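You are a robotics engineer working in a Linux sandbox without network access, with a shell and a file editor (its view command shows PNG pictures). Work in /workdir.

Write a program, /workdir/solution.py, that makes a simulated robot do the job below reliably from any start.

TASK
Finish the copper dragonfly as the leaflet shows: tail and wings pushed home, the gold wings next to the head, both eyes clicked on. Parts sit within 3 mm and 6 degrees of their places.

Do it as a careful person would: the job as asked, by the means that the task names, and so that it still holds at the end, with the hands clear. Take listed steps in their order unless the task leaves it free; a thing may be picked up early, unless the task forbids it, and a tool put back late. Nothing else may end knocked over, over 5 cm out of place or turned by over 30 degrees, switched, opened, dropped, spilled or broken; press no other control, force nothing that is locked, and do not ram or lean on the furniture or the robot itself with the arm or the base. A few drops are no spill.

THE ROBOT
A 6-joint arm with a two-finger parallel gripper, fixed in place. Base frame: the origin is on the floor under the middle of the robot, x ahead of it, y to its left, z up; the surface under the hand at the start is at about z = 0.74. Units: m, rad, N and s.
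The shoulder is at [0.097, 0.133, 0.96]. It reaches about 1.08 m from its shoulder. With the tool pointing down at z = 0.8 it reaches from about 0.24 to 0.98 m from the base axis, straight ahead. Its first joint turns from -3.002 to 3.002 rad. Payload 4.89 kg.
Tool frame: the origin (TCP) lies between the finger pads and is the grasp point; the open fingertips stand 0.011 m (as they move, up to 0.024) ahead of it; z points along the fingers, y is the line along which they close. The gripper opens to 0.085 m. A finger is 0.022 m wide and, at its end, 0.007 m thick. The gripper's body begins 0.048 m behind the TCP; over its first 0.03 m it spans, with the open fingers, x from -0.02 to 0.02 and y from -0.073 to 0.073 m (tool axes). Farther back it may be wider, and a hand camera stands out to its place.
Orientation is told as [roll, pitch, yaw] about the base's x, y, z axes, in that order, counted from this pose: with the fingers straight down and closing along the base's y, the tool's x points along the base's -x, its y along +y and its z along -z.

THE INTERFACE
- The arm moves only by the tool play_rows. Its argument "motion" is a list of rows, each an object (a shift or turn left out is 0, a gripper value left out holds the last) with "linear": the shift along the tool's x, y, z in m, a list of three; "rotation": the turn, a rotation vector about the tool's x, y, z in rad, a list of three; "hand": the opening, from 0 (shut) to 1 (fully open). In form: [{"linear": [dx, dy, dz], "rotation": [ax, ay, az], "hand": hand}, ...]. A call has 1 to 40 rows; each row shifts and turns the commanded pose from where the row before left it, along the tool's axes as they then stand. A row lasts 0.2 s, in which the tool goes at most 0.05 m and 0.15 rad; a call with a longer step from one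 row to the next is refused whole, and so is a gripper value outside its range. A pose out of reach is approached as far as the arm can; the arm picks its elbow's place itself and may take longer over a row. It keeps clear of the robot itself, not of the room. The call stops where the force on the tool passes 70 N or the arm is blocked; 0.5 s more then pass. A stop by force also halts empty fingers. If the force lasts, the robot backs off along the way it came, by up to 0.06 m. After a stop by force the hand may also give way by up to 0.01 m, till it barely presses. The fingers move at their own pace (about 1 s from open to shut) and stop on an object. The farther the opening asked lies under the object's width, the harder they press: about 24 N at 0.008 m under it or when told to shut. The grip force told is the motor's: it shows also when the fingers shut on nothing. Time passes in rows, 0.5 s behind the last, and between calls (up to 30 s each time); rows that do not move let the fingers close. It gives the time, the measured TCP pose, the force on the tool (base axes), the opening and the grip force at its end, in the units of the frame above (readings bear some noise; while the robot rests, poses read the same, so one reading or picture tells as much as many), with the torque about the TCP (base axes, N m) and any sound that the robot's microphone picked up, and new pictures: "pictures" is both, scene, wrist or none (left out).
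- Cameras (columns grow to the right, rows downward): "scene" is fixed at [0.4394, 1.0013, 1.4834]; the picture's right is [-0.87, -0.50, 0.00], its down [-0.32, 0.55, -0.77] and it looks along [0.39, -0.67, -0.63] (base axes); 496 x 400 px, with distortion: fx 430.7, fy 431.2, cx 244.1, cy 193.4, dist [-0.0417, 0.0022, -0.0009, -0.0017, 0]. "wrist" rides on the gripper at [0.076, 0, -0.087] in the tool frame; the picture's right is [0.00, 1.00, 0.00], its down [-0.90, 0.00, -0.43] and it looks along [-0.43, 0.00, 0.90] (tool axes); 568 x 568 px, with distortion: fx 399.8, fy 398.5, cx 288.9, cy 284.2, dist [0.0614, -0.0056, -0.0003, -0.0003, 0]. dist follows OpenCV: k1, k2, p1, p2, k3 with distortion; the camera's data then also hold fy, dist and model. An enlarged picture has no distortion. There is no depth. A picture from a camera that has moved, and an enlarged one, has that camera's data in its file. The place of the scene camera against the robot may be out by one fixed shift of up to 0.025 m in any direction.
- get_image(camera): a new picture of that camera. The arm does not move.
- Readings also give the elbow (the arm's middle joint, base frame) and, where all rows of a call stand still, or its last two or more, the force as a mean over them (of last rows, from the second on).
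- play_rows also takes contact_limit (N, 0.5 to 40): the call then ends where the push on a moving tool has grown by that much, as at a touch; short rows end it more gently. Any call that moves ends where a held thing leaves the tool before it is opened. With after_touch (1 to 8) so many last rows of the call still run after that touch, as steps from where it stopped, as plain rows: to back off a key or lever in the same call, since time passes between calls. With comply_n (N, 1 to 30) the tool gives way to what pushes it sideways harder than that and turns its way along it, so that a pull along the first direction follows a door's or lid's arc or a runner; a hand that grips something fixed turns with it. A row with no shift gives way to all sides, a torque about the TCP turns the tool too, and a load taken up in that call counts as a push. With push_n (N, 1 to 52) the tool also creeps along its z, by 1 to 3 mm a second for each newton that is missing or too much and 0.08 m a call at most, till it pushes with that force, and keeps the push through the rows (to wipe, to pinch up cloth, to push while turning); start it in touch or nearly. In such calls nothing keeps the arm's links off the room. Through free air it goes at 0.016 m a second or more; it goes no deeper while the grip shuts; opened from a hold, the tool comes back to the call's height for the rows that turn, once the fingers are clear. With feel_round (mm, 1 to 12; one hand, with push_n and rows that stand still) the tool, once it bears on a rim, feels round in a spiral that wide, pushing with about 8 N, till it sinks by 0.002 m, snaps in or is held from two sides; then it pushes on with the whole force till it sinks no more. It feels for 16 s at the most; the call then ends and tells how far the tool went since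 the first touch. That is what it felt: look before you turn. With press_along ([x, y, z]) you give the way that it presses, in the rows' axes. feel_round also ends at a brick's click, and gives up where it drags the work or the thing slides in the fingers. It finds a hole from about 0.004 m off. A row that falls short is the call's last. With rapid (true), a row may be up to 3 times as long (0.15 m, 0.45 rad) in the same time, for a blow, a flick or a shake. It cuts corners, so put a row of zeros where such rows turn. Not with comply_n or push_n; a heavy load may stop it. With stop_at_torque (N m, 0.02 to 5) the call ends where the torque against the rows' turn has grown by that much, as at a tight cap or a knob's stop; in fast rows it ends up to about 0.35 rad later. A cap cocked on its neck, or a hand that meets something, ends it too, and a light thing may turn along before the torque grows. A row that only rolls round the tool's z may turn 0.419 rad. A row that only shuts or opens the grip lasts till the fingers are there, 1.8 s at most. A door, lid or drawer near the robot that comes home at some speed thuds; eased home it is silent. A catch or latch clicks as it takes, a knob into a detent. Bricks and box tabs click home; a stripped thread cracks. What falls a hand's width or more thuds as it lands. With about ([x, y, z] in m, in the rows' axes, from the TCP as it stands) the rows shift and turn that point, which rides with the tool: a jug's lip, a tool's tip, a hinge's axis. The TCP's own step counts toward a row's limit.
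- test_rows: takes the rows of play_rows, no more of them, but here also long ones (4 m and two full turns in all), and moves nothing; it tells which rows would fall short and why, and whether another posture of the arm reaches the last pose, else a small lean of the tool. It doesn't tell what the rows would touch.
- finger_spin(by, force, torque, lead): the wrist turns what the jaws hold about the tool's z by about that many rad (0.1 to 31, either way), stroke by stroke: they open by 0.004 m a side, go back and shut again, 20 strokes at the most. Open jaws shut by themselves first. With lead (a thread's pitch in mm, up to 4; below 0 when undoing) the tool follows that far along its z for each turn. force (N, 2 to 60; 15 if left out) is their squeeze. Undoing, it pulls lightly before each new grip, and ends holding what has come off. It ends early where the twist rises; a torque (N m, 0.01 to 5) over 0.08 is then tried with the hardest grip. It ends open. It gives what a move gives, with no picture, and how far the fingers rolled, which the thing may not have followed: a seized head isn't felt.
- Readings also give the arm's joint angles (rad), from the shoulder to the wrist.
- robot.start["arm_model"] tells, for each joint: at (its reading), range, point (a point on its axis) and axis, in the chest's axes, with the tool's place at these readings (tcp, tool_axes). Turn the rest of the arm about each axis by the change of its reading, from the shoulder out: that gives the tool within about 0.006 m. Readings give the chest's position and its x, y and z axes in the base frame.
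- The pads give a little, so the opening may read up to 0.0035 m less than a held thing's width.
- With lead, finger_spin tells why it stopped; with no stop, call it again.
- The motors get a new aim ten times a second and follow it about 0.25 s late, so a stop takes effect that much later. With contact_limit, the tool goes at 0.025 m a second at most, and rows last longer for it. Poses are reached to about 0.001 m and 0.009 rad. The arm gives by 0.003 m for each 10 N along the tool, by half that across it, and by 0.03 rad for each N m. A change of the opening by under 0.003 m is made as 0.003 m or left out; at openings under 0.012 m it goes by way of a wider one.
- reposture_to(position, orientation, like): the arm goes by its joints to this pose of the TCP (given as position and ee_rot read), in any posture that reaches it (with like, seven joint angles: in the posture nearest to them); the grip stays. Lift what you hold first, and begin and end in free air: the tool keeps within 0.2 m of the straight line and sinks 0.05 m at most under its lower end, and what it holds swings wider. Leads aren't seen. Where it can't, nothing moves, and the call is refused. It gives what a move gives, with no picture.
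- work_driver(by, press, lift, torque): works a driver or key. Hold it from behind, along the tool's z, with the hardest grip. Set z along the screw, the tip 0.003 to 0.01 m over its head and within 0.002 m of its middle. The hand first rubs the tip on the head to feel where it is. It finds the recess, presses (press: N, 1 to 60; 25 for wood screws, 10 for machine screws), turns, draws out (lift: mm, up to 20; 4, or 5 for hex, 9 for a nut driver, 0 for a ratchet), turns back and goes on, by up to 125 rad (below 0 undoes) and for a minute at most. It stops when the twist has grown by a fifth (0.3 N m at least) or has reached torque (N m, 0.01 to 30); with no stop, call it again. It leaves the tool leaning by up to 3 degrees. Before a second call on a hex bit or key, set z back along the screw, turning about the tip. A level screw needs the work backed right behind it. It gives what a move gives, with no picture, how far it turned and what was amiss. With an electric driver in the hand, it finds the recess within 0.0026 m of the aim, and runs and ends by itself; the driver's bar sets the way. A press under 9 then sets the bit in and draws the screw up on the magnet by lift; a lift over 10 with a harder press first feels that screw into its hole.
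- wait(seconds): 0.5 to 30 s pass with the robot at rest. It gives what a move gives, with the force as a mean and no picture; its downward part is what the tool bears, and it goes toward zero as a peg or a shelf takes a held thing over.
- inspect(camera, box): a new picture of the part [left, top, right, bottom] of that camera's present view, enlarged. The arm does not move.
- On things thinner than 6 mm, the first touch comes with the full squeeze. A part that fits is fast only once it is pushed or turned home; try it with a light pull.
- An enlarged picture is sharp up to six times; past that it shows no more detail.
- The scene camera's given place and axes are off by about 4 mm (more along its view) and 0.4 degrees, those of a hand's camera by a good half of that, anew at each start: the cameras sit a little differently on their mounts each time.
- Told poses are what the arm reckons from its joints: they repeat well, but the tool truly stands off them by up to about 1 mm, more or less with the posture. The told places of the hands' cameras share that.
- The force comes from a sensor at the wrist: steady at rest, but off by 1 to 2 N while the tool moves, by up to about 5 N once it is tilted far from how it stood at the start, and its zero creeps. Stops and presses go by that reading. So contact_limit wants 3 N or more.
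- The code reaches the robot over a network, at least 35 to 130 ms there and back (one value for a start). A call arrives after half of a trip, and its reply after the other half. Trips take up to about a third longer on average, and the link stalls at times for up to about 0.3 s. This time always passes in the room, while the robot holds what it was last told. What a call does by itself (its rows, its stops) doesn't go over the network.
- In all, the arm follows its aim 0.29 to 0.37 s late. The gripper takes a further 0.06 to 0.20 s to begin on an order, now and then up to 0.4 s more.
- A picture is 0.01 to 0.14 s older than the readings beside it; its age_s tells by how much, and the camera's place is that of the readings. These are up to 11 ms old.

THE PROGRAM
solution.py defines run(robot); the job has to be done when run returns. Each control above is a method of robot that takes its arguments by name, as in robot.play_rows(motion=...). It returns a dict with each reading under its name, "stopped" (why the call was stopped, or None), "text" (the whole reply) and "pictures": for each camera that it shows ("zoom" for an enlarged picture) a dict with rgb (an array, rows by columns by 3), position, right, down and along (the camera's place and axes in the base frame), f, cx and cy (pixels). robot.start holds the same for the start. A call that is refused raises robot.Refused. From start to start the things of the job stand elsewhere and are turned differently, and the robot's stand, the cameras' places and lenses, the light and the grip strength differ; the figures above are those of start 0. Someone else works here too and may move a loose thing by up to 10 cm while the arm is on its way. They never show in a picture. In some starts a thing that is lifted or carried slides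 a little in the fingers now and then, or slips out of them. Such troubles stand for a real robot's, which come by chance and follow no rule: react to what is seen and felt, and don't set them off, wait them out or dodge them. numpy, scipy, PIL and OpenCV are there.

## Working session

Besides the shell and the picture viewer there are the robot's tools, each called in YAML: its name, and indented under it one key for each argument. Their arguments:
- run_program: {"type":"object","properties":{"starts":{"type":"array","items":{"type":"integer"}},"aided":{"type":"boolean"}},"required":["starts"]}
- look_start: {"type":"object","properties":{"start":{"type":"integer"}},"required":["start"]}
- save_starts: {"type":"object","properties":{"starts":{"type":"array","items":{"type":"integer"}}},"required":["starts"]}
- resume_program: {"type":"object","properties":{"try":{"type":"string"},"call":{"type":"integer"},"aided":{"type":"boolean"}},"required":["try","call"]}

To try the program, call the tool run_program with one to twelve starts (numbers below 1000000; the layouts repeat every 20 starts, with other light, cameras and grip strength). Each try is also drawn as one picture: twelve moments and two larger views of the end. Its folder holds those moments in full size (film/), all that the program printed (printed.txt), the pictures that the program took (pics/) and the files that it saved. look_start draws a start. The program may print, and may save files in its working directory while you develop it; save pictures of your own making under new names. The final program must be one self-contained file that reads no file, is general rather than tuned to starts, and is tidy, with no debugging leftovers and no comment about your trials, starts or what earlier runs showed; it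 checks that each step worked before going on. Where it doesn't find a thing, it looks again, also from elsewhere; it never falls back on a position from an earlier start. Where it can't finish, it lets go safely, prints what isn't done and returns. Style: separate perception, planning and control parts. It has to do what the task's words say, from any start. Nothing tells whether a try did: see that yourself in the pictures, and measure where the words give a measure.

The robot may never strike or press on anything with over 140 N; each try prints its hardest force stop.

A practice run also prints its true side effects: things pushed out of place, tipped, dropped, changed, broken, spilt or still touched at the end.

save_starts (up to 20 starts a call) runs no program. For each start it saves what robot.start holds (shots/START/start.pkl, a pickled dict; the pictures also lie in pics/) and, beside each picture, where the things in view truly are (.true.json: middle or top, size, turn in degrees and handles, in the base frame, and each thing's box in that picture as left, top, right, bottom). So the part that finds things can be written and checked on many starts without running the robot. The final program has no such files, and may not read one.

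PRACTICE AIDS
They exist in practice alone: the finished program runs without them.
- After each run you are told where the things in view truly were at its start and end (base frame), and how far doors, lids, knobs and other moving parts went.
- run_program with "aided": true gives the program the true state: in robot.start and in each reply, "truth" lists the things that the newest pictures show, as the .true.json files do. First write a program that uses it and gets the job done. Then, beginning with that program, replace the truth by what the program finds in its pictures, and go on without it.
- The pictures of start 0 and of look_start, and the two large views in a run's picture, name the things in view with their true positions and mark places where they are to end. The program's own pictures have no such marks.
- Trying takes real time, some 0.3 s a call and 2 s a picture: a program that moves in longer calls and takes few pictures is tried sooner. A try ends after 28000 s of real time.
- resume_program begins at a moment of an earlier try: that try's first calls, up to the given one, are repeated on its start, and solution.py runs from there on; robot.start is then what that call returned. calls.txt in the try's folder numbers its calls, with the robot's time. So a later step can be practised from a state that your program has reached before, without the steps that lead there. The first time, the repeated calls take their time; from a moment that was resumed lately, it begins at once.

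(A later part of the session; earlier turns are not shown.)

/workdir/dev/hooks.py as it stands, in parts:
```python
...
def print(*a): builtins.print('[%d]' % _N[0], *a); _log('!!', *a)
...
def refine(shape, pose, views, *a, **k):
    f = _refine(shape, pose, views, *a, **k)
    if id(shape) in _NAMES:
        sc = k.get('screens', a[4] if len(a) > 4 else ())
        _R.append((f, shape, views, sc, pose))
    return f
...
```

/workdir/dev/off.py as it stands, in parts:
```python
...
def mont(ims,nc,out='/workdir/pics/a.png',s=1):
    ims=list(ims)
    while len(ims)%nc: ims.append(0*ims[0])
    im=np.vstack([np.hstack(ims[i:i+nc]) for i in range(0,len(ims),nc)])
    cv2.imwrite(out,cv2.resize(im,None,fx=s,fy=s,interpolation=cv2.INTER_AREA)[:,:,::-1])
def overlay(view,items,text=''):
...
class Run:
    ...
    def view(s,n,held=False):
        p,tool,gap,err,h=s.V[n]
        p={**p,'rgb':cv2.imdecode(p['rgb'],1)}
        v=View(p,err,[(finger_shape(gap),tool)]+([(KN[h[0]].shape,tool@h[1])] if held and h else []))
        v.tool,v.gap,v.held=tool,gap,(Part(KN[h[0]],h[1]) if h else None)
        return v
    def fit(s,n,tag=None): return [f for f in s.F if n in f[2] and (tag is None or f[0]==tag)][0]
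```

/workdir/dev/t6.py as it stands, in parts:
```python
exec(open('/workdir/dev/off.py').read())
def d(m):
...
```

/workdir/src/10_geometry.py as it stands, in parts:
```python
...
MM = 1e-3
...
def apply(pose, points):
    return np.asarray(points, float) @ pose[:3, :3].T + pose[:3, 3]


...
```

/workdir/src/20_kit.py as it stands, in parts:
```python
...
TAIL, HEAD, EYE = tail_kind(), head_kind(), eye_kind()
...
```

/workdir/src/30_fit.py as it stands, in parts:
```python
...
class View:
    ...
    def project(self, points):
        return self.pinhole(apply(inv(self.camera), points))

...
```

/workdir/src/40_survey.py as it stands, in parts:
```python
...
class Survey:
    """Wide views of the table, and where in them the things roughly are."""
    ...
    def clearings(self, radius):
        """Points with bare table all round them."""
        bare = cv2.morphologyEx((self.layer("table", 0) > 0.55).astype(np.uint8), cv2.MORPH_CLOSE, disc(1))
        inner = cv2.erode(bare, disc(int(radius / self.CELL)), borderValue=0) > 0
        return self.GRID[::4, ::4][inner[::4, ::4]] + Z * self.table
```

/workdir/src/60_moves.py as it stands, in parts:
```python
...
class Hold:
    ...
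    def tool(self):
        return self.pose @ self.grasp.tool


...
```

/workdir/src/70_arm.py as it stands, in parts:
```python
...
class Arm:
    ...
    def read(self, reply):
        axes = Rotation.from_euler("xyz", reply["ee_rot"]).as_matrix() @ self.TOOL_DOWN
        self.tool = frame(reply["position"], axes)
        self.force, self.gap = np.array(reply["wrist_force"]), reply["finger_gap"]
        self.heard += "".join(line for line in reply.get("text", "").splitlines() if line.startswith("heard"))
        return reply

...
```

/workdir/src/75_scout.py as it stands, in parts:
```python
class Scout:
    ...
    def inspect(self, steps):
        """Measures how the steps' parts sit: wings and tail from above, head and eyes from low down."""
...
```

run_program:
  starts: [1,12,15,17,9,10,13,14]

```text
start 1: the program ran to its end; ended at 762 s after 338 calls; force stops 0; side effects: none; picture: runs/021_start1/film.png
truly, at the start (base frame, m): dragonfly body middle [0.807, -0.029, 0.817], turned -160.0 degrees; narrow gold wing middle [0.611, 0.284, 0.774], turned 117.0 degrees; narrow gold wing middle [0.632, -0.252, 0.774], turned -102.0 degrees; broad green wing middle [0.69, 0.316, 0.774], turned 117.0 degrees; broad green wing middle [0.717, -0.263, 0.774], turned -102.0 degrees; jointed tail middle [0.799, -0.284, 0.774], turned -102.0 degrees; dragonfly head middle [0.846, 0.262, 0.752], turned -136.0 degrees; bead eye middle [0.517, 0.172, 0.748], turned 165.0 degrees; bead eye middle [0.574, -0.101, 0.748], turned 65.0 degrees; tail board middle [0.714, -0.265, 0.757], turned -102.0 degrees
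truly, at the end (base frame, m): dragonfly body middle [0.807, -0.029, 0.817], turned -160.0 degrees; narrow gold wing middle [0.877, 0.025, 0.905], turned 31.0 degrees; narrow gold wing middle [0.719, -0.033, 0.905], turned -171.0 degrees; broad green wing middle [0.889, -0.031, 0.903], turned 5.0 degrees; broad green wing middle [0.746, -0.084, 0.903], turned -145.0 degrees; jointed tail middle [0.841, -0.121, 0.899], turned -69.0 degrees; dragonfly head middle [0.791, 0.014, 0.887], turned -161.0 degrees; bead eye middle [0.804, 0.018, 0.904], turned -165.0 degrees; bead eye middle [0.778, 0.009, 0.904], turned 160.0 degrees; tail board middle [0.714, -0.265, 0.757], turned -102.0 degrees; dragonfly leaflet middle [0.998, 0.313, 0.873], turned -79.0 degrees; head board middle [0.687, 0.317, 0.756], turned -63.0 degrees
[80] lay_down  
[118] Looking again, as the green wing slipped out of the fingers.
[338] The dragonfly is finished.
pictures 105 real 883 cpu 113

start 12: the program ran to its end; ended at 1545 s after 601 calls; force stops 0; side effects: df head on the floor; picture: runs/021_start12/film.png
truly, at the start (base frame, m): dragonfly body middle [0.658, 0.241, 0.817], turned 142.0 degrees; narrow gold wing middle [0.602, 0.463, 0.774], turned 100.0 degrees; narrow gold wing middle [0.549, -0.002, 0.774], turned -108.0 degrees; broad green wing middle [0.687, 0.471, 0.774], turned 100.0 degrees; broad green wing middle [0.632, -0.021, 0.774], turned -108.0 degrees; jointed tail middle [0.712, -0.049, 0.774], turned -108.0 degrees; dragonfly head middle [0.796, 0.477, 0.772], turned 61.0 degrees; bead eye middle [0.515, 0.343, 0.748], turned -130.0 degrees; bead eye middle [0.521, 0.158, 0.748], turned 79.0 degrees; head board middle [0.685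, 0.473, 0.756], turned -80.0 degrees; tail board middle [0.629, -0.022, 0.757], turned -108.0 degrees
truly, at the end (base frame, m): dragonfly body middle [0.658, 0.242, 0.817], turned 142.0 degrees; narrow gold wing middle [0.608, 0.315, 0.905], turned 131.0 degrees; narrow gold wing middle [0.74, 0.21, 0.905], turned -28.0 degrees; broad green wing middle [0.699, 0.171, 0.903], turned -53.0 degrees; broad green wing middle [0.58, 0.266, 0.903], turned 156.0 degrees; jointed tail middle [0.597, 0.165, 0.9], turned -129.0 degrees; bead eye middle [0.515, 0.343, 0.748], turned -130.0 degrees; bead eye middle [0.521, 0.158, 0.748], turned 79.0 degrees; head board middle [0.686, 0.473, 0.756], turned -79.0 degrees; tail board middle [0.629, -0.022, 0.757], turned -108.0 degrees; dragonfly leaflet middle [1.005, 0.418, 0.873], turned -77.0 degrees
truly, parts that move: small shipping carton left wall turns from 90 (shut) to 0 (open) degrees: 2 at the start, 2 to 2 on the way, 2 at the end; small shipping carton left top flap turns from 90 (shut) to 0 (open) degrees: 0 at the start, 0 to 0 on the way, 0 at the end; small shipping carton front top flap turns from 90 (shut) to 0 (open) degrees: 0 at the start, 0 to 0 on the way, 0 at the end
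[76] lay_down  
[242] Looking again, as the head slipped out of the fingers.
[279] Looking again, as the head slipped out of the fingers.
[326] lay_down  heard: thud
[341] Looking again, as the head slipped out of the fingers.
[428] Looking again, as the head is not to be seen.
[516] Looking again, as the head is not to be seen.
[600] Looking again, as the head is not to be seen.
[601] Not done: head, left eye, right eye.
pictures 228 real 1679 cpu 365

start 15: the program ran to its end; ended at 800 s after 349 calls; force stops 0; side effects: none; picture: runs/021_start15/film.png
truly, at the start (base frame, m): dragonfly body middle [0.913, 0.111, 0.817], turned -162.0 degrees; narrow gold wing middle [0.747, 0.4, 0.774], turned 97.0 degrees; narrow gold wing middle [0.775, -0.176, 0.774], turned -57.0 degrees; broad green wing middle [0.832, 0.403, 0.774], turned 97.0 degrees; broad green wing middle [0.842, -0.123, 0.774], turned -57.0 degrees; jointed tail middle [0.914, -0.078, 0.774], turned -57.0 degrees; dragonfly head middle [0.976, 0.356, 0.752], turned 105.0 degrees; bead eye middle [0.791, 0.149, 0.748], turned 68.0 degrees; bead eye middle [0.701, 0.129, 0.748], turned -72.0 degrees
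truly, at the end (base frame, m): dragonfly body middle [0.913, 0.111, 0.817], turned -162.0 degrees; narrow gold wing middle [0.985, 0.163, 0.905], turned 29.0 degrees; narrow gold wing middle [0.825, 0.112, 0.905], turned -174.0 degrees; broad green wing middle [0.85, 0.06, 0.903], turned -147.0 degrees; broad green wing middle [0.995, 0.106, 0.903], turned 3.0 degrees; jointed tail middle [0.943, 0.018, 0.9], turned -72.0 degrees; dragonfly head middle [0.899, 0.155, 0.887], turned 18.0 degrees; bead eye middle [0.886, 0.151, 0.904], turned 66.0 degrees; bead eye middle [0.912, 0.159, 0.904], turned -120.0 degrees; head board middle [0.826, 0.404, 0.756], turned -83.0 degrees; tail board middle [0.841, -0.127, 0.757], turned -57.0 degrees
[77] lay_down  
[182] Looking again, as the gold wing slipped out of the fingers.
[349] The dragonfly is finished.
pictures 102 real 958 cpu 134

start 17: the program ran to its end; ended at 662 s after 326 calls; force stops 0; side effects: none; picture: runs/021_start17/film.png
truly, at the start (base frame, m): dragonfly body middle [0.9, -0.022, 0.817], turned -99.0 degrees; narrow gold wing middle [0.623, 0.242, 0.774], turned 91.0 degrees; narrow gold wing middle [0.664, -0.251, 0.774], turned -105.0 degrees; broad green wing middle [0.708, 0.236, 0.774], turned 91.0 degrees; broad green wing middle [0.748, -0.266, 0.774], turned -105.0 degrees; jointed tail middle [0.829, -0.29, 0.774], turned -105.0 degrees; dragonfly head middle [0.76, 0.132, 0.752], turned 167.0 degrees; bead eye middle [0.66, -0.007, 0.748], turned 17.0 degrees; bead eye middle [0.654, 0.094, 0.748], turned 38.0 degrees; head board middle [0.705, 0.239, 0.756], turned -89.0 degrees
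truly, at the end (base frame, m): dragonfly body middle [0.9, -0.022, 0.817], turned -99.0 degrees; narrow gold wing middle [0.887, 0.066, 0.905], turned 92.0 degrees; narrow gold wing middle [0.86, -0.1, 0.905], turned -111.0 degrees; broad green wing middle [0.942, 0.049, 0.903], turned 66.0 degrees; broad green wing middle [0.916, -0.102, 0.903], turned -85.0 degrees; jointed tail middle [0.997, -0.037, 0.899], turned -9.0 degrees; dragonfly head middle [0.855, -0.014, 0.887], turned -100.0 degrees; bead eye middle [0.853, -0.028, 0.904], turned 18.0 degrees; bead eye middle [0.857, -0.001, 0.904], turned 116.0 degrees; tail board middle [0.744, -0.267, 0.757], turned -105.0 degrees; head board middle [0.705, 0.239, 0.756], turned -89.0 degrees
[269] Looking again, as the eye slipped out of the fingers.
[326] The dragonfly is finished.
pictures 98 real 780 cpu 102

start 9: the program ran to its end; ended at 758 s after 349 calls; force stops 0; side effects: none; picture: runs/021_start9/film.png
truly, at the start (base frame, m): dragonfly body middle [0.843, 0.142, 0.817], turned -158.0 degrees; narrow gold wing middle [0.726, 0.37, 0.774], turned 116.0 degrees; narrow gold wing middle [0.721, -0.101, 0.774], turned -104.0 degrees; broad green wing middle [0.806, 0.4, 0.774], turned 116.0 degrees; broad green wing middle [0.806, -0.114, 0.774], turned -104.0 degrees; jointed tail middle [0.888, -0.136, 0.774], turned -104.0 degrees; dragonfly head middle [0.903, 0.327, 0.754], turned 63.0 degrees; bead eye middle [0.7, 0.037, 0.748], turned 103.0 degrees; bead eye middle [0.634, 0.169, 0.748], turned -31.0 degrees; head board middle [0.802, 0.401, 0.756], turned -64.0 degrees
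truly, at the end (base frame, m): dragonfly body middle [0.843, 0.142, 0.817], turned -158.0 degrees; narrow gold wing middle [0.911, 0.198, 0.905], turned 33.0 degrees; narrow gold wing middle [0.755, 0.135, 0.905], turned -169.0 degrees; broad green wing middle [0.925, 0.143, 0.903], turned 7.0 degrees; broad green wing middle [0.784, 0.085, 0.903], turned -143.0 degrees; jointed tail middle [0.88, 0.051, 0.9], turned -68.0 degrees; dragonfly head middle [0.826, 0.184, 0.887], turned -159.0 degrees; bead eye middle [0.813, 0.179, 0.904], turned 15.0 degrees; bead eye middle [0.838, 0.189, 0.904], turned -29.0 degrees; head board middle [0.802, 0.401, 0.756], turned -64.0 degrees; tail board middle [0.802, -0.115, 0.757], turned -104.0 degrees; dragonfly leaflet middle [1.079, 0.478, 0.873], turned -84.0 degrees
[61] Looking again, as the fingers met something on the way to the head.
[102] lay_down  
[349] The dragonfly is finished.
pictures 103 real 841 cpu 78

start 10: the program ran to its end; ended at 589 s after 279 calls; force stops 0; side effects: none; picture: runs/021_start10/film.png
truly, at the start (base frame, m): dragonfly body middle [0.827, 0.177, 0.817], turned 5.0 degrees; narrow gold wing middle [0.706, 0.368, 0.774], turned 121.0 degrees; narrow gold wing middle [0.666, -0.139, 0.774], turned -55.0 degrees; broad green wing middle [0.783, 0.406, 0.774], turned 121.0 degrees; broad green wing middle [0.732, -0.084, 0.774], turned -55.0 degrees; jointed tail middle [0.803, -0.037, 0.774], turned -55.0 degrees; dragonfly head middle [0.884, 0.379, 0.772], turned 172.0 degrees; bead eye middle [0.661, 0.205, 0.748], turned -135.0 degrees; bead eye middle [0.603, 0.222, 0.748], turned -163.0 degrees; tail board middle [0.731, -0.088, 0.757], turned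 -55.0 degrees; head board middle [0.779, 0.407, 0.756], turned -59.0 degrees
truly, at the end (base frame, m): dragonfly body middle [0.827, 0.177, 0.817], turned 5.0 degrees; narrow gold wing middle [0.913, 0.159, 0.905], turned -6.0 degrees; narrow gold wing middle [0.746, 0.143, 0.905], turned -164.0 degrees; broad green wing middle [0.748, 0.2, 0.903], turned 171.0 degrees; broad green wing middle [0.9, 0.214, 0.903], turned 20.0 degrees; jointed tail middle [0.818, 0.275, 0.899], turned 95.0 degrees; dragonfly head middle [0.831, 0.132, 0.887], turned -174.0 degrees; bead eye middle [0.845, 0.133, 0.904], turned -130.0 degrees; bead eye middle [0.818, 0.13, 0.904], turned -90.0 degrees; tail board middle [0.731, -0.088, 0.757], turned -55.0 degrees; head board middle [0.779, 0.407, 0.756], turned -59.0 degrees; dragonfly leaflet middle [1.085, 0.417, 0.873], turned -86.0 degrees
[279] The dragonfly is finished.
pictures 85 real 685 cpu 67

start 13: the program ran to its end; ended at 849 s after 401 calls; force stops 0; side effects: none; picture: runs/021_start13/film.png
truly, at the start (base frame, m): dragonfly body middle [0.6, 0.14, 0.817], turned -86.0 degrees; narrow gold wing middle [0.476, 0.375, 0.774], turned 83.0 degrees; narrow gold wing middle [0.68, -0.129, 0.774], turned -74.0 degrees; broad green wing middle [0.56, 0.358, 0.774], turned 83.0 degrees; broad green wing middle [0.759, -0.098, 0.774], turned -74.0 degrees; jointed tail middle [0.842, -0.078, 0.774], turned -74.0 degrees; dragonfly head middle [0.649, 0.272, 0.772], turned -84.0 degrees; bead eye middle [0.501, 0.228, 0.748], turned 110.0 degrees; bead eye middle [0.567, -0.03, 0.748], turned 123.0 degrees; tail board middle [0.758, -0.102, 0.757], turned -74.0 degrees
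truly, at the end (base frame, m): dragonfly body middle [0.6, 0.14, 0.817], turned -86.0 degrees; narrow gold wing middle [0.579, 0.054, 0.905], turned -97.0 degrees; narrow gold wing middle [0.567, 0.222, 0.905], turned 105.0 degrees; broad green wing middle [0.634, 0.066, 0.903], turned -71.0 degrees; broad green wing middle [0.624, 0.218, 0.903], turned 79.0 degrees; jointed tail middle [0.697, 0.147, 0.9], turned 4.0 degrees; dragonfly head middle [0.554, 0.137, 0.887], turned 94.0 degrees; bead eye middle [0.553, 0.15, 0.904], turned 59.0 degrees; bead eye middle [0.555, 0.124, 0.904], turned 10.0 degrees; head board middle [0.558, 0.36, 0.756], turned -97.0 degrees; tail board middle [0.758, -0.101, 0.757], turned -75.0 degrees
[84] lay_down  
[289] Looking again, as the eye is not where it was.
[347] Looking again, as the right eye is not on its seat.
[401] The dragonfly is finished.
pictures 126 real 948 cpu 96

start 14: the program ran to its end; ended at 827 s after 386 calls; force stops 0; side effects: none; picture: runs/021_start14/film.png
truly, at the start (base frame, m): dragonfly body middle [0.781, 0.137, 0.817], turned 14.0 degrees; narrow gold wing middle [0.608, 0.391, 0.774], turned 104.0 degrees; narrow gold wing middle [0.584, -0.134, 0.774], turned -75.0 degrees; broad green wing middle [0.692, 0.404, 0.774], turned 104.0 degrees; broad green wing middle [0.665, -0.105, 0.774], turned -75.0 degrees; jointed tail middle [0.748, -0.086, 0.774], turned -75.0 degrees; dragonfly head middle [0.754, 0.313, 0.754], turned 42.0 degrees; bead eye middle [0.644, 0.112, 0.748], turned -146.0 degrees; bead eye middle [0.561, 0.25, 0.748], turned 168.0 degrees; head board middle [0.689, 0.406, 0.756], turned -76.0 degrees
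truly, at the end (base frame, m): dragonfly body middle [0.781, 0.137, 0.817], turned 14.0 degrees; narrow gold wing middle [0.706, 0.089, 0.905], turned -154.0 degrees; narrow gold wing middle [0.869, 0.132, 0.905], turned 3.0 degrees; broad green wing middle [0.7, 0.147, 0.903], turned 179.0 degrees; broad green wing middle [0.847, 0.184, 0.903], turned 29.0 degrees; jointed tail middle [0.756, 0.231, 0.899], turned 105.0 degrees; dragonfly head middle [0.792, 0.092, 0.887], turned -164.0 degrees; bead eye middle [0.805, 0.096, 0.904], turned -174.0 degrees; bead eye middle [0.779, 0.088, 0.904], turned -103.0 degrees; tail board middle [0.663, -0.109, 0.757], turned -75.0 degrees; head board middle [0.689, 0.406, 0.756], turned -76.0 degrees
[77] lay_down  
[161] Looking again, as the green wing slipped out of the fingers.
[281] Looking again, as the head slipped out of the fingers.
[386] The dragonfly is finished.
pictures 118 real 934 cpu 105
```

```bash
cd /workdir && awk '/TAKE head/{p=1} /TAKE (eye|tail|g)/{p=0} p' runs/021_start12/log.txt | grep "TAKE\|held\|PUSH\|!!\|find_part\|stop:" | cut -c1-150 | head -42; echo; sed -n '/TAKE head/,/lay_down/p' runs/021_start9/log.txt | head -16| cut -c1-150; echo; grep -A22 "^\[3[01].\] TAKE eye" runs/021_start13/log.txt | cut -c1-150
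```

```text
[53] TAKE head 0 cost 3.2 stopover
[65]   held True s=0.90 n=[274] x1 [0.2 0.1 0.4] [ 0.2  0.2 -0.1] gap 23.2
[68]   held True s=0.86 n=[265] x1 [-0.7  1.  -0.1] [ 0.1 -0.   0.1] gap 23.2
[70]     stop: stopped in row 9: the force on the tool changed by 
[76] find_part head True s=0.89 n=[255] x7 [ 600.  -240.   754.5] [ 600.9 -241.2  755.5] z [-0.0, -0.0, 1.0]
[76] !! lay_down  
[227] TAKE head 21 cost 0.2 
[241]   held True s=0.95 n=[282] x1 [ 0.8 -0.2  0.3] [-0.  -0.3  0.1] gap 49.0
[242]     stop: stopped in row 18: the held thing left the tool; t ['heard: thud']
[242] !! Looking again, as the head slipped out of the fingers.
[262] find_part head True s=0.82 n=[235, 208] x7 [ 890.2 -138.3  756. ] [ 892.6 -136.5  753.1] z [0.1, 0.99, 0.05]
[264] TAKE head 37 cost 6.9 
[278]   held True s=0.96 n=[305] x1 [-0.8 -0.2 -0.8] [-0.3  0.  -0.9] gap 49.8
[279]     stop: stopped in row 5: the held thing left the tool; th 
[279] !! Looking again, as the head slipped out of the fingers.
[299] find_part head True s=0.90 n=[234, 193] x7 [873.9 -99.8 756. ] [875.3 -99.7 754. ] z [-0.0, 0.57, -0.82]
[301] TAKE head 33 cost 12.4 stopover
[315]   held True s=0.96 n=[256] x1 [ 1.2 -0.4 -0.1] [-0.5  0.  -0.1] gap 49.0
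[318]   held True s=0.94 n=[263] x1 [-0.6  0.3 -0.4] [-0.2  0.1 -0. ] gap 49.0
[320]     stop: stopped in row 11: the force on the tool changed b 
[326] find_part head True s=0.83 n=[196] x7 [ 600.  -254.5  752.8] [ 600.2 -255.6  753. ] z [0.09, 0.99, 0.05]
[326] !! lay_down  heard: thud
[326] TAKE head 43 cost 4.9 
[340]   held True s=0.90 n=[284] x1 [-1.2  0.1 -0.2] [-0.1  0.1 -0.2] gap 49.8
[341]     stop: stopped in row 11: the held thing left the tool; t ['heard: thud']
[341] !! Looking again, as the head slipped out of the fingers.
[342]     stop:  ['heard: thud, thud, thud']
[361] find_part head False s=0.43 n=[223, 203] x15 [438.5 600.  756. ]
[367] find_part head False s=0.55 n=[112] x45 [ 519.1 -491.5  756. ]
[373] find_part head False s=0.60 n=[211] x45 [1004.4 -492.9  756. ]
[381] find_part head False s=0.43 n=[215] x45 [1042.4 -489.8  756. ]
[387] find_part head False s=0.61 n=[151] x45 [ 844.1 -520.5  756. ]
[405] find_part head False s=0.46 n=[210] x15 [443.  519.2 756. ]
[409] find_part head False s=0.55 n=[213] x15 [443.2 682.  756. ]
[416] find_part head False s=0.45 n=[240] x45 [ 697.9 -853.2  756. ]
[420] find_part head False s=0.41 n=[220, 189] x15 [439.6 -80.3 756. ]
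[426] find_part head False s=0.56 n=[247] x45 [ 545.1 -501.5  756. ]
[428] !! Looking again, as the head is not to be seen.
[448] find_part head False s=0.51 n=[219] x15 [438.5 600.3 756. ]
[454] find_part head False s=0.57 n=[120] x45 [ 519.5 -491.5  756. ]
[460] find_part head False s=0.54 n=[214] x45 [1004.7 -492.9  756. ]
[468] find_part head False s=0.48 n=[204] x45 [1041.7 -490.4  756. ]

[53] TAKE head 0 cost 4.6 stopover
[55]   part head  s=0.88 n=[392] x1 [0.3 0.2 0.8] [0.2 0.3 0.1]
[59]   part head  s=0.97 n=[359] x1 [-0.1  0.   0.1] [ 0.2  0.2 -0. ]
[61]     stop: stopped in row 9: the force on the tool changed by 
[61] !! Looking again, as the fingers met something on the way to the head.
[75] survey
[77] find_body True s=0.93 n=[366] x4 [840.  150.  880.9] 0.7408691024512789
[77] TAKE head 1 cost 5.0 stopover
[79]   part head  s=0.85 n=[392] x1 [0.3 0.1 0.8] [0.  0.1 0.1]
[83]   part head  s=0.96 n=[356] x1 [0.3 0.1 0.3] [-0.   0.1 -0. ]
[91]   held True s=0.81 n=[272] x1 [-0.  -1.2 -0.3] [-0.1  0.  -0.1] gap 23.7
[92]     miss [ 2.1 -0.2  0.2] [-0.1 -0.2  0.4]
[94]   held True s=0.90 n=[295] x1 [-0.9  1.9 -0. ] [ 0.1 -0.3  0. ] gap 23.7
[96]     stop: stopped in row 10: the force on the tool changed b 
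[102] find_part head True s=0.91 n=[253] x7 [ 720.  -320.   755.4] [ 720.3 -319.5  755.4] z [-0.0, -0.0, 1.0]
[102] !! lay_down  

[313] TAKE eye 0 cost 0.0 
[315]   part eye  s=0.87 n=[83] x1 [ 0.3 -0.  -0.1] [-0.  -0.1 -0.1]
[319]   part eye  s=0.89 n=[130] x1 [ 0.6  0.3 -0.1] [-0.  -0.5 -1. ]
[327]   held True s=0.80 n=[84] x1 [ 0.4 -1.2 -0.4] [-0.  -0.8 -0.1] gap 16.4
[329]   body None s=0.95 n=[345] x1 [-0.7  0.1 -0.1] [0. 0. 0.]
[329]   fitted head True s=0.87 n=[163] x1 [-0. -0.  0.] [ 0.1 -0.1 -0.3]
[330]   held True s=0.80 n=[84] x1 [0.3 2.5 0.3] [-0.1 -0.1  0. ] gap 16.4
[334]   held True s=0.86 n=[43] x154 [ 8.  -0.4 -1.4] [ -0.1 -41.3  -8.3] gap 16.4
[334]   body None s=0.95 n=[168] x1 [ 0.1  0.  -0.1] [ 0. -0.  0.]
[339]   held True s=0.77 n=[78] x1 [-0.6  0.3 -0. ] [ 0.4 -1.7  0. ] gap 16.4
[339] PUSH right eye True [-0.4 -0.1  2.7] F [-0.5  0.7  2.7]  36.4 stopped in row 16
[340]     stop:  ['heard: thud']
[343]   body None s=0.97 n=[291] x1 [ 0.1 -0.   0. ] [ 0. -0.  0.]
[343]   fitted tail True s=0.98 n=[94] x1 [ 0.3  0.  -0. ] [-0.   1.8  0.1]
[343]   fitted left green wing True s=0.80 n=[100] x1 [ 0.1 -0.  -0. ] [-0.2  0.6 -0.4]
[343]   fitted right green wing True s=0.94 n=[140] x1 [ 0.1  0.  -0. ] [-0.1  1.1  0.4]
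[343]   fitted left gold wing True s=0.95 n=[100] x1 [ 0.3  0.  -0. ] [ 0.1  0.9 -0.2]
[343]   fitted right gold wing True s=0.96 n=[98] x1 [ 0.   0.1 -0. ] [-0.   1.1  0.6]
[345]   body None s=0.94 n=[275] x1 [0.4 0.  0. ] [-0. -0. -0.]
[345]   fitted head True s=0.89 n=[147] x1 [0.1 0.  0.3] [-0.1  0.3 -0. ]
[345]   fitted left eye True s=0.98 n=[45] x1 [-0.   0.   0.1] [-0. -0.  0.]
[345]   fitted right eye False s=0.20 n=[71] x3 [-0.3 -0.  -0.3] [ 0.2 -0.4 -0.3]
[347]   body None s=0.96 n=[322] x1 [-0.5  0.2 -0.3] [-0.  -0.   0.1]
```

View /workdir/runs/021_start12/film.png

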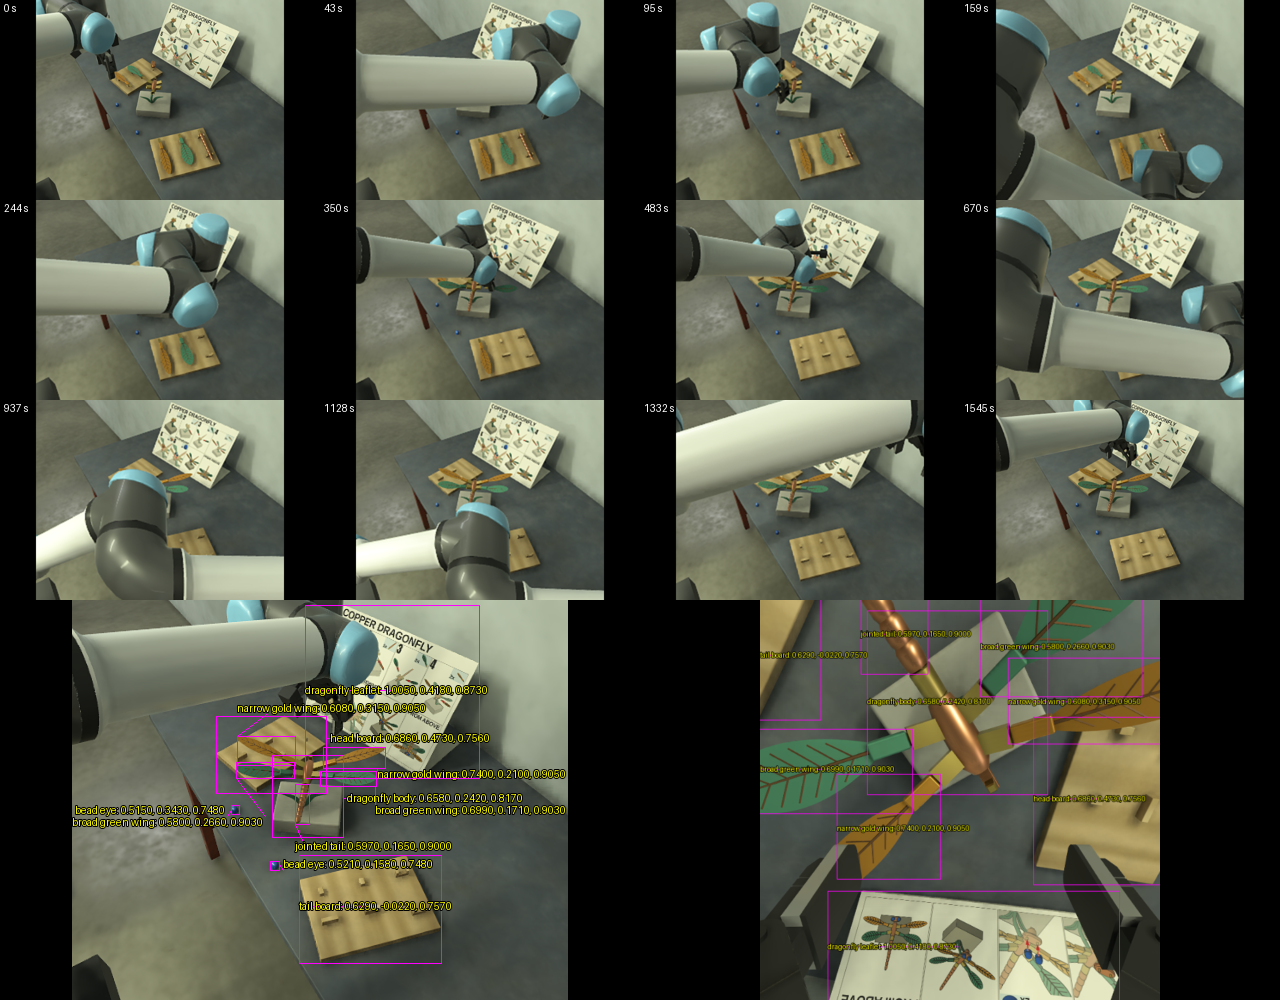

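```bash
cd /workdir && cat > solution.py <<'E'
import numpy as np, cv2
def run(robot):
    ims=[]
    def shot():
        ims.append(cv2.resize(robot.inspect(camera='wrist',box=[150,250,430,530])['pictures']['zoom']['rgb'],(280,280))[:,:,::-1])
    shot()
    for k in range(26):
        row={'linear':[0,0,-0.015]} if k<13 else {'linear':[0.0,0.02,0],'rotation':[0,0,0.03]}
        r=robot.play_rows(motion=[row])
        print(k,np.round(r['position'],3),r['finger_gap'],r['grasp_force'],np.round(r['wrist_force'],1),(r['stopped'] or '')[:45],[l for l in r['text'].splitlines() if l.startswith('heard')])
        if k%4==3 or r['stopped']: shot()
        if r['stopped']: break
    cv2.imwrite('/tmp/m.png' if 0 else 'm.png',np.hstack(ims))
E
```

```text
(no output)
```

resume_program:
  try: "021_start12"
  call: 241

```text
start 12: the program ran to its end; ended at 544 s after 20 calls; force stops 0; side effects: none; picture: runs/022_start12/film.png
truly, at the start (base frame, m): dragonfly body middle [0.658, 0.241, 0.817], turned 142.0 degrees; narrow gold wing middle [0.602, 0.463, 0.774], turned 100.0 degrees; narrow gold wing middle [0.549, -0.002, 0.774], turned -108.0 degrees; broad green wing middle [0.687, 0.471, 0.774], turned 100.0 degrees; broad green wing middle [0.632, -0.021, 0.774], turned -108.0 degrees; jointed tail middle [0.712, -0.049, 0.774], turned -108.0 degrees; dragonfly head middle [0.796, 0.477, 0.772], turned 61.0 degrees; bead eye middle [0.515, 0.343, 0.748], turned -130.0 degrees; bead eye middle [0.521, 0.158, 0.748], turned 79.0 degrees; head board middle [0.685, 0.473, 0.756], turned -80.0 degrees; tail board middle [0.629, -0.022, 0.757], turned -108.0 degrees
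truly, at the end (base frame, m): dragonfly body middle [0.658, 0.242, 0.817], turned 142.0 degrees; narrow gold wing middle [0.608, 0.315, 0.905], turned 131.0 degrees; narrow gold wing middle [0.74, 0.21, 0.905], turned -28.0 degrees; broad green wing middle [0.699, 0.171, 0.903], turned -53.0 degrees; broad green wing middle [0.58, 0.266, 0.903], turned 156.0 degrees; jointed tail middle [0.597, 0.165, 0.9], turned -129.0 degrees; dragonfly head middle [0.631, -0.135, 0.753], turned 167.0 degrees; bead eye middle [0.515, 0.343, 0.748], turned -130.0 degrees; bead eye middle [0.521, 0.158, 0.748], turned 79.0 degrees; tail board middle [0.629, -0.022, 0.757], turned -108.0 degrees
0 [ 0.6   -0.24   0.814] 0.049 30.0 [ 0.1 -0.4 -0.4]  []
1 [ 0.601 -0.241  0.829] 0.049 30.1 [0.6 0.6 0.6]  []
2 [ 0.6   -0.24   0.844] 0.049 30.5 [ 1.  -0.1  0.5]  []
3 [ 0.601 -0.241  0.859] 0.049 30.4 [ 0.5 -0.2  0.5]  []
4 [ 0.6   -0.24   0.874] 0.049 30.4 [ 0.3 -1.1  1. ]  []
5 [ 0.6   -0.24   0.889] 0.049 31.0 [ 0.  -0.3  0. ]  []
6 [ 0.6   -0.24   0.904] 0.049 30.3 [ 0.5 -0.5 -0.1]  []
7 [ 0.6  -0.24  0.92] 0.049 30.7 [ 0.6 -0.2  0.4]  []
8 [ 0.6   -0.24   0.934] 0.049 30.2 [ 0.5 -0.2  0.2]  []
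9 [ 0.6   -0.241  0.949] 0.049 30.2 [ 0.7 -0.1 -0.2]  []
10 [ 0.6   -0.24   0.964] 0.049 30.2 [0.6 0.  0.1]  []
11 [ 0.6   -0.241  0.979] 0.049 30.6 [ 0.8 -0.8  0.1]  []
12 [ 0.6   -0.241  0.994] 0.049 30.1 [-0.1  0.1  0. ]  []
13 [ 0.58  -0.241  0.994] 0.0452 1.2 [ 0.9 -0.5  1.6]  []
14 [ 0.577 -0.242  0.994] 0.0061 1.7 [ 0.6 -1.1  1.1] stopped in row 1: the held thing left the too ['heard: thud']
```

```bash
cd /workdir && cat > /tmp/v.py <<'E'
exec(open('/workdir/dev/off.py').read())
ims=[]
for f in sorted(glob.glob('runs/021_start*'))+['runs/020_start%d'%i for i in (2,3,6,8,11,16,18,19)]+['runs/019_start0','runs/019_start4']:
    r=Run(f[5:]); ks=sorted(r.V); S=Survey([r.view(q) for q in ks[:6]],0.74)
    acc=0;w=0
    for v,op in zip(S.views,S.open):
        px=v.project(S.GRID+Z*.74).astype(np.float32); o=cv2.remap(op.astype(np.float32),px,None,1)[...,None]
        acc=acc+cv2.remap(v.smooth,px,None,1)*o; w=w+o
    im=np.clip(acc/(w+1e-3)*1.3,0,255).astype(np.uint8)
    for p in S.clearings(0.06): im[int(round((p[0]-.2)/.005)),int(round((p[1]+.7)/.005))]=(255,0,0)
    im=np.ascontiguousarray(im[::-1,::-1]); cv2.putText(im,f[14:],(5,20),0,0.6,(255,0,255),2); ims.append(im)
mont(ims,5)
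E
python /tmp/v.py
```

```text
(no output)
```

View /workdir/pics/a.png

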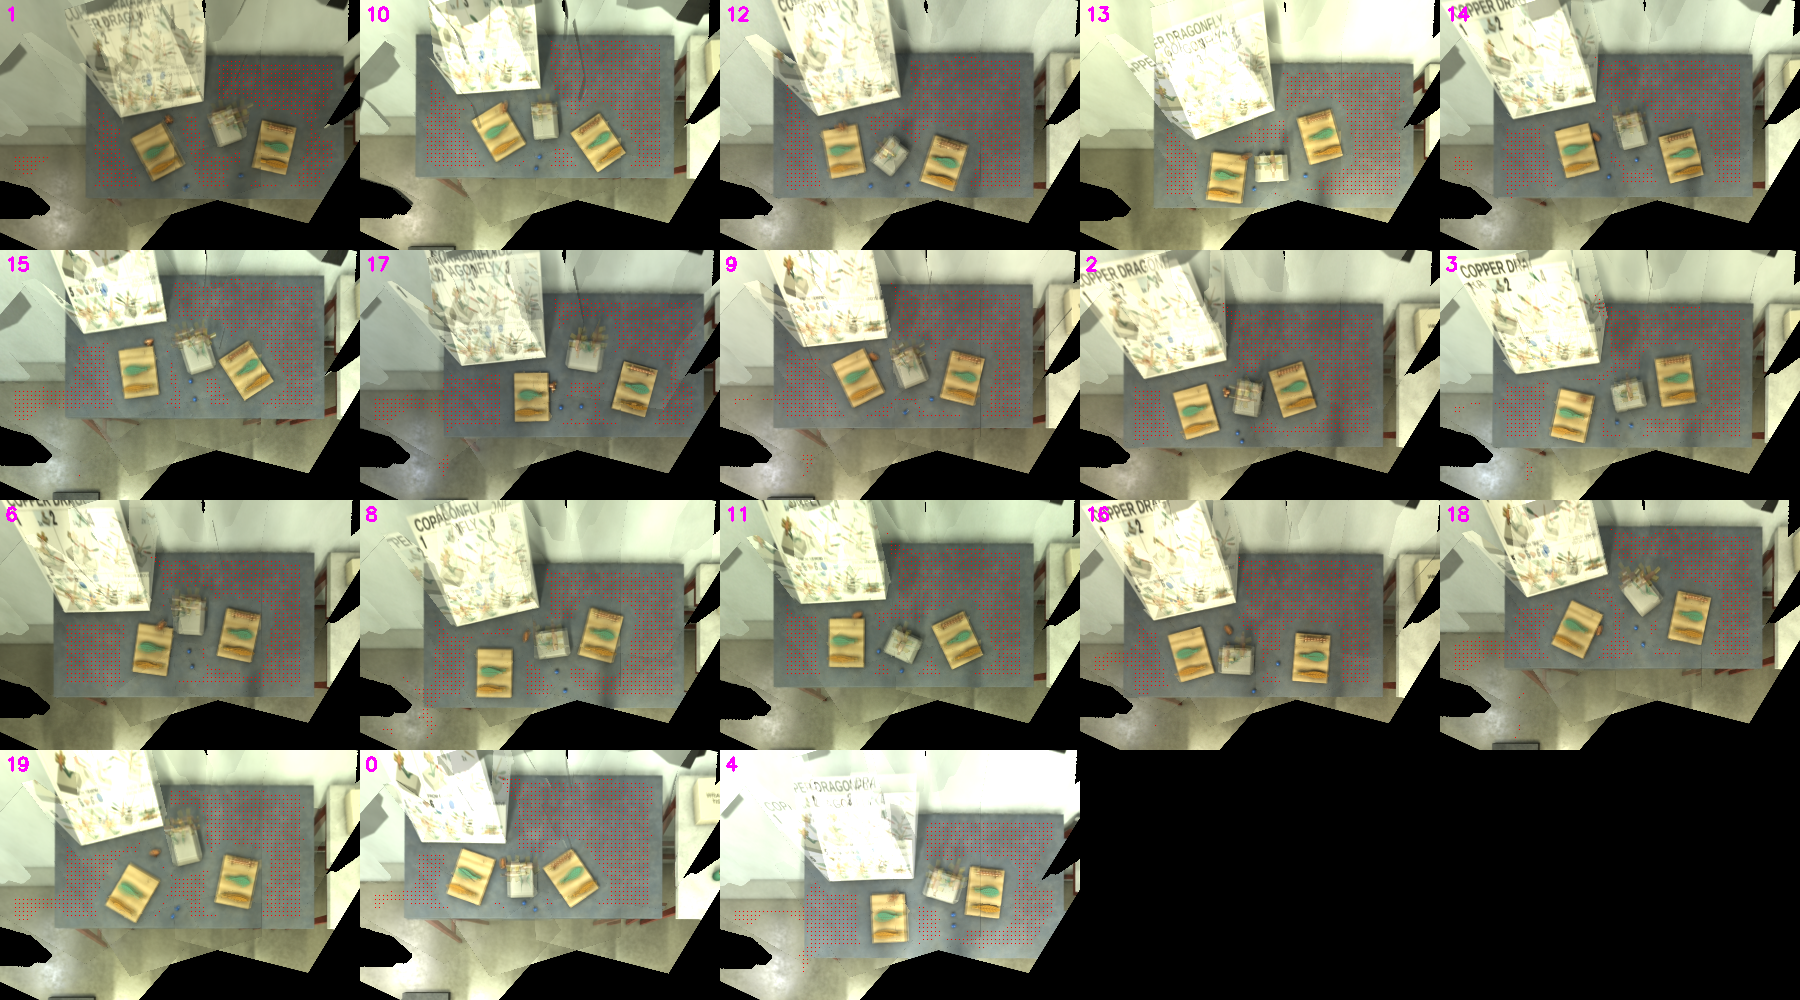

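```bash
cd /workdir && cat > /tmp/v.py <<'E'
exec(open('/workdir/dev/off.py').read())
r=Run('021_start13'); ims=[]
for n in (330,334,339):
    v=r.view(n); f=r.fit(n,'th'); pose=v.tool@r.view(334).held.pose
    g=refine(EYE.shape,pose,[v],(2,1,2,.5,3,1),3*MM,v.tool[:3,:3],apply(v.tool,(0,0,.017)))
    print(n,g.score,f[5])
    ims.append(overlay(v,[(EYE.shape,g.pose)]))
    if n==334: ims.append(overlay(v,[(EYE.shape,f[4])]))
ims.append(cv2.imread('runs/021_start9/o059_tp.jpg')[:,:,::-1]); ims.append(cv2.imread('runs/021_start9/o083_tp.jpg')[:,:,::-1])
mont(ims,3)
E
python /tmp/v.py; for f in runs/021_start*/log.txt; do awk '/TAKE eye/{p=1} /TAKE (head|tail|g)/{p=0} p' $f | grep "  held" | awk '{printf "%s%s%s ",$4,$5,($6=="x1"?"":$6)}' | sed 's/s=0//g;s/n=//g'; echo; done
```

```text
330 0.8095238095238095 0.7976190476190477
334 0.7346938775510204 0.8604651162790697
339 0.75 0.7692307692307693
.86[88]x6 .83[85]x226 .86[57] .89[89] .85[86] .90[40] 
.95[76] .91[88] .90[49] .86[72] .90[89] .92[37] 

.88[89] .90[83] .76[51] .80[84] .80[84] .86[43]x154 .77[78] .78[86] .78[87] .78[55] 
.97[71] .99[74] .89[35] .84[88] .97[73] .97[40] 
.93[69] .92[75] .98[61] .78[86] .80[86] .95[39] 
.79[77] .85[78] .90[51] .87[84] .94[78] .99[75] .97[40] 
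.93[87] .85[91] .94[65] .76[87] .86[78] .76[49] 
```

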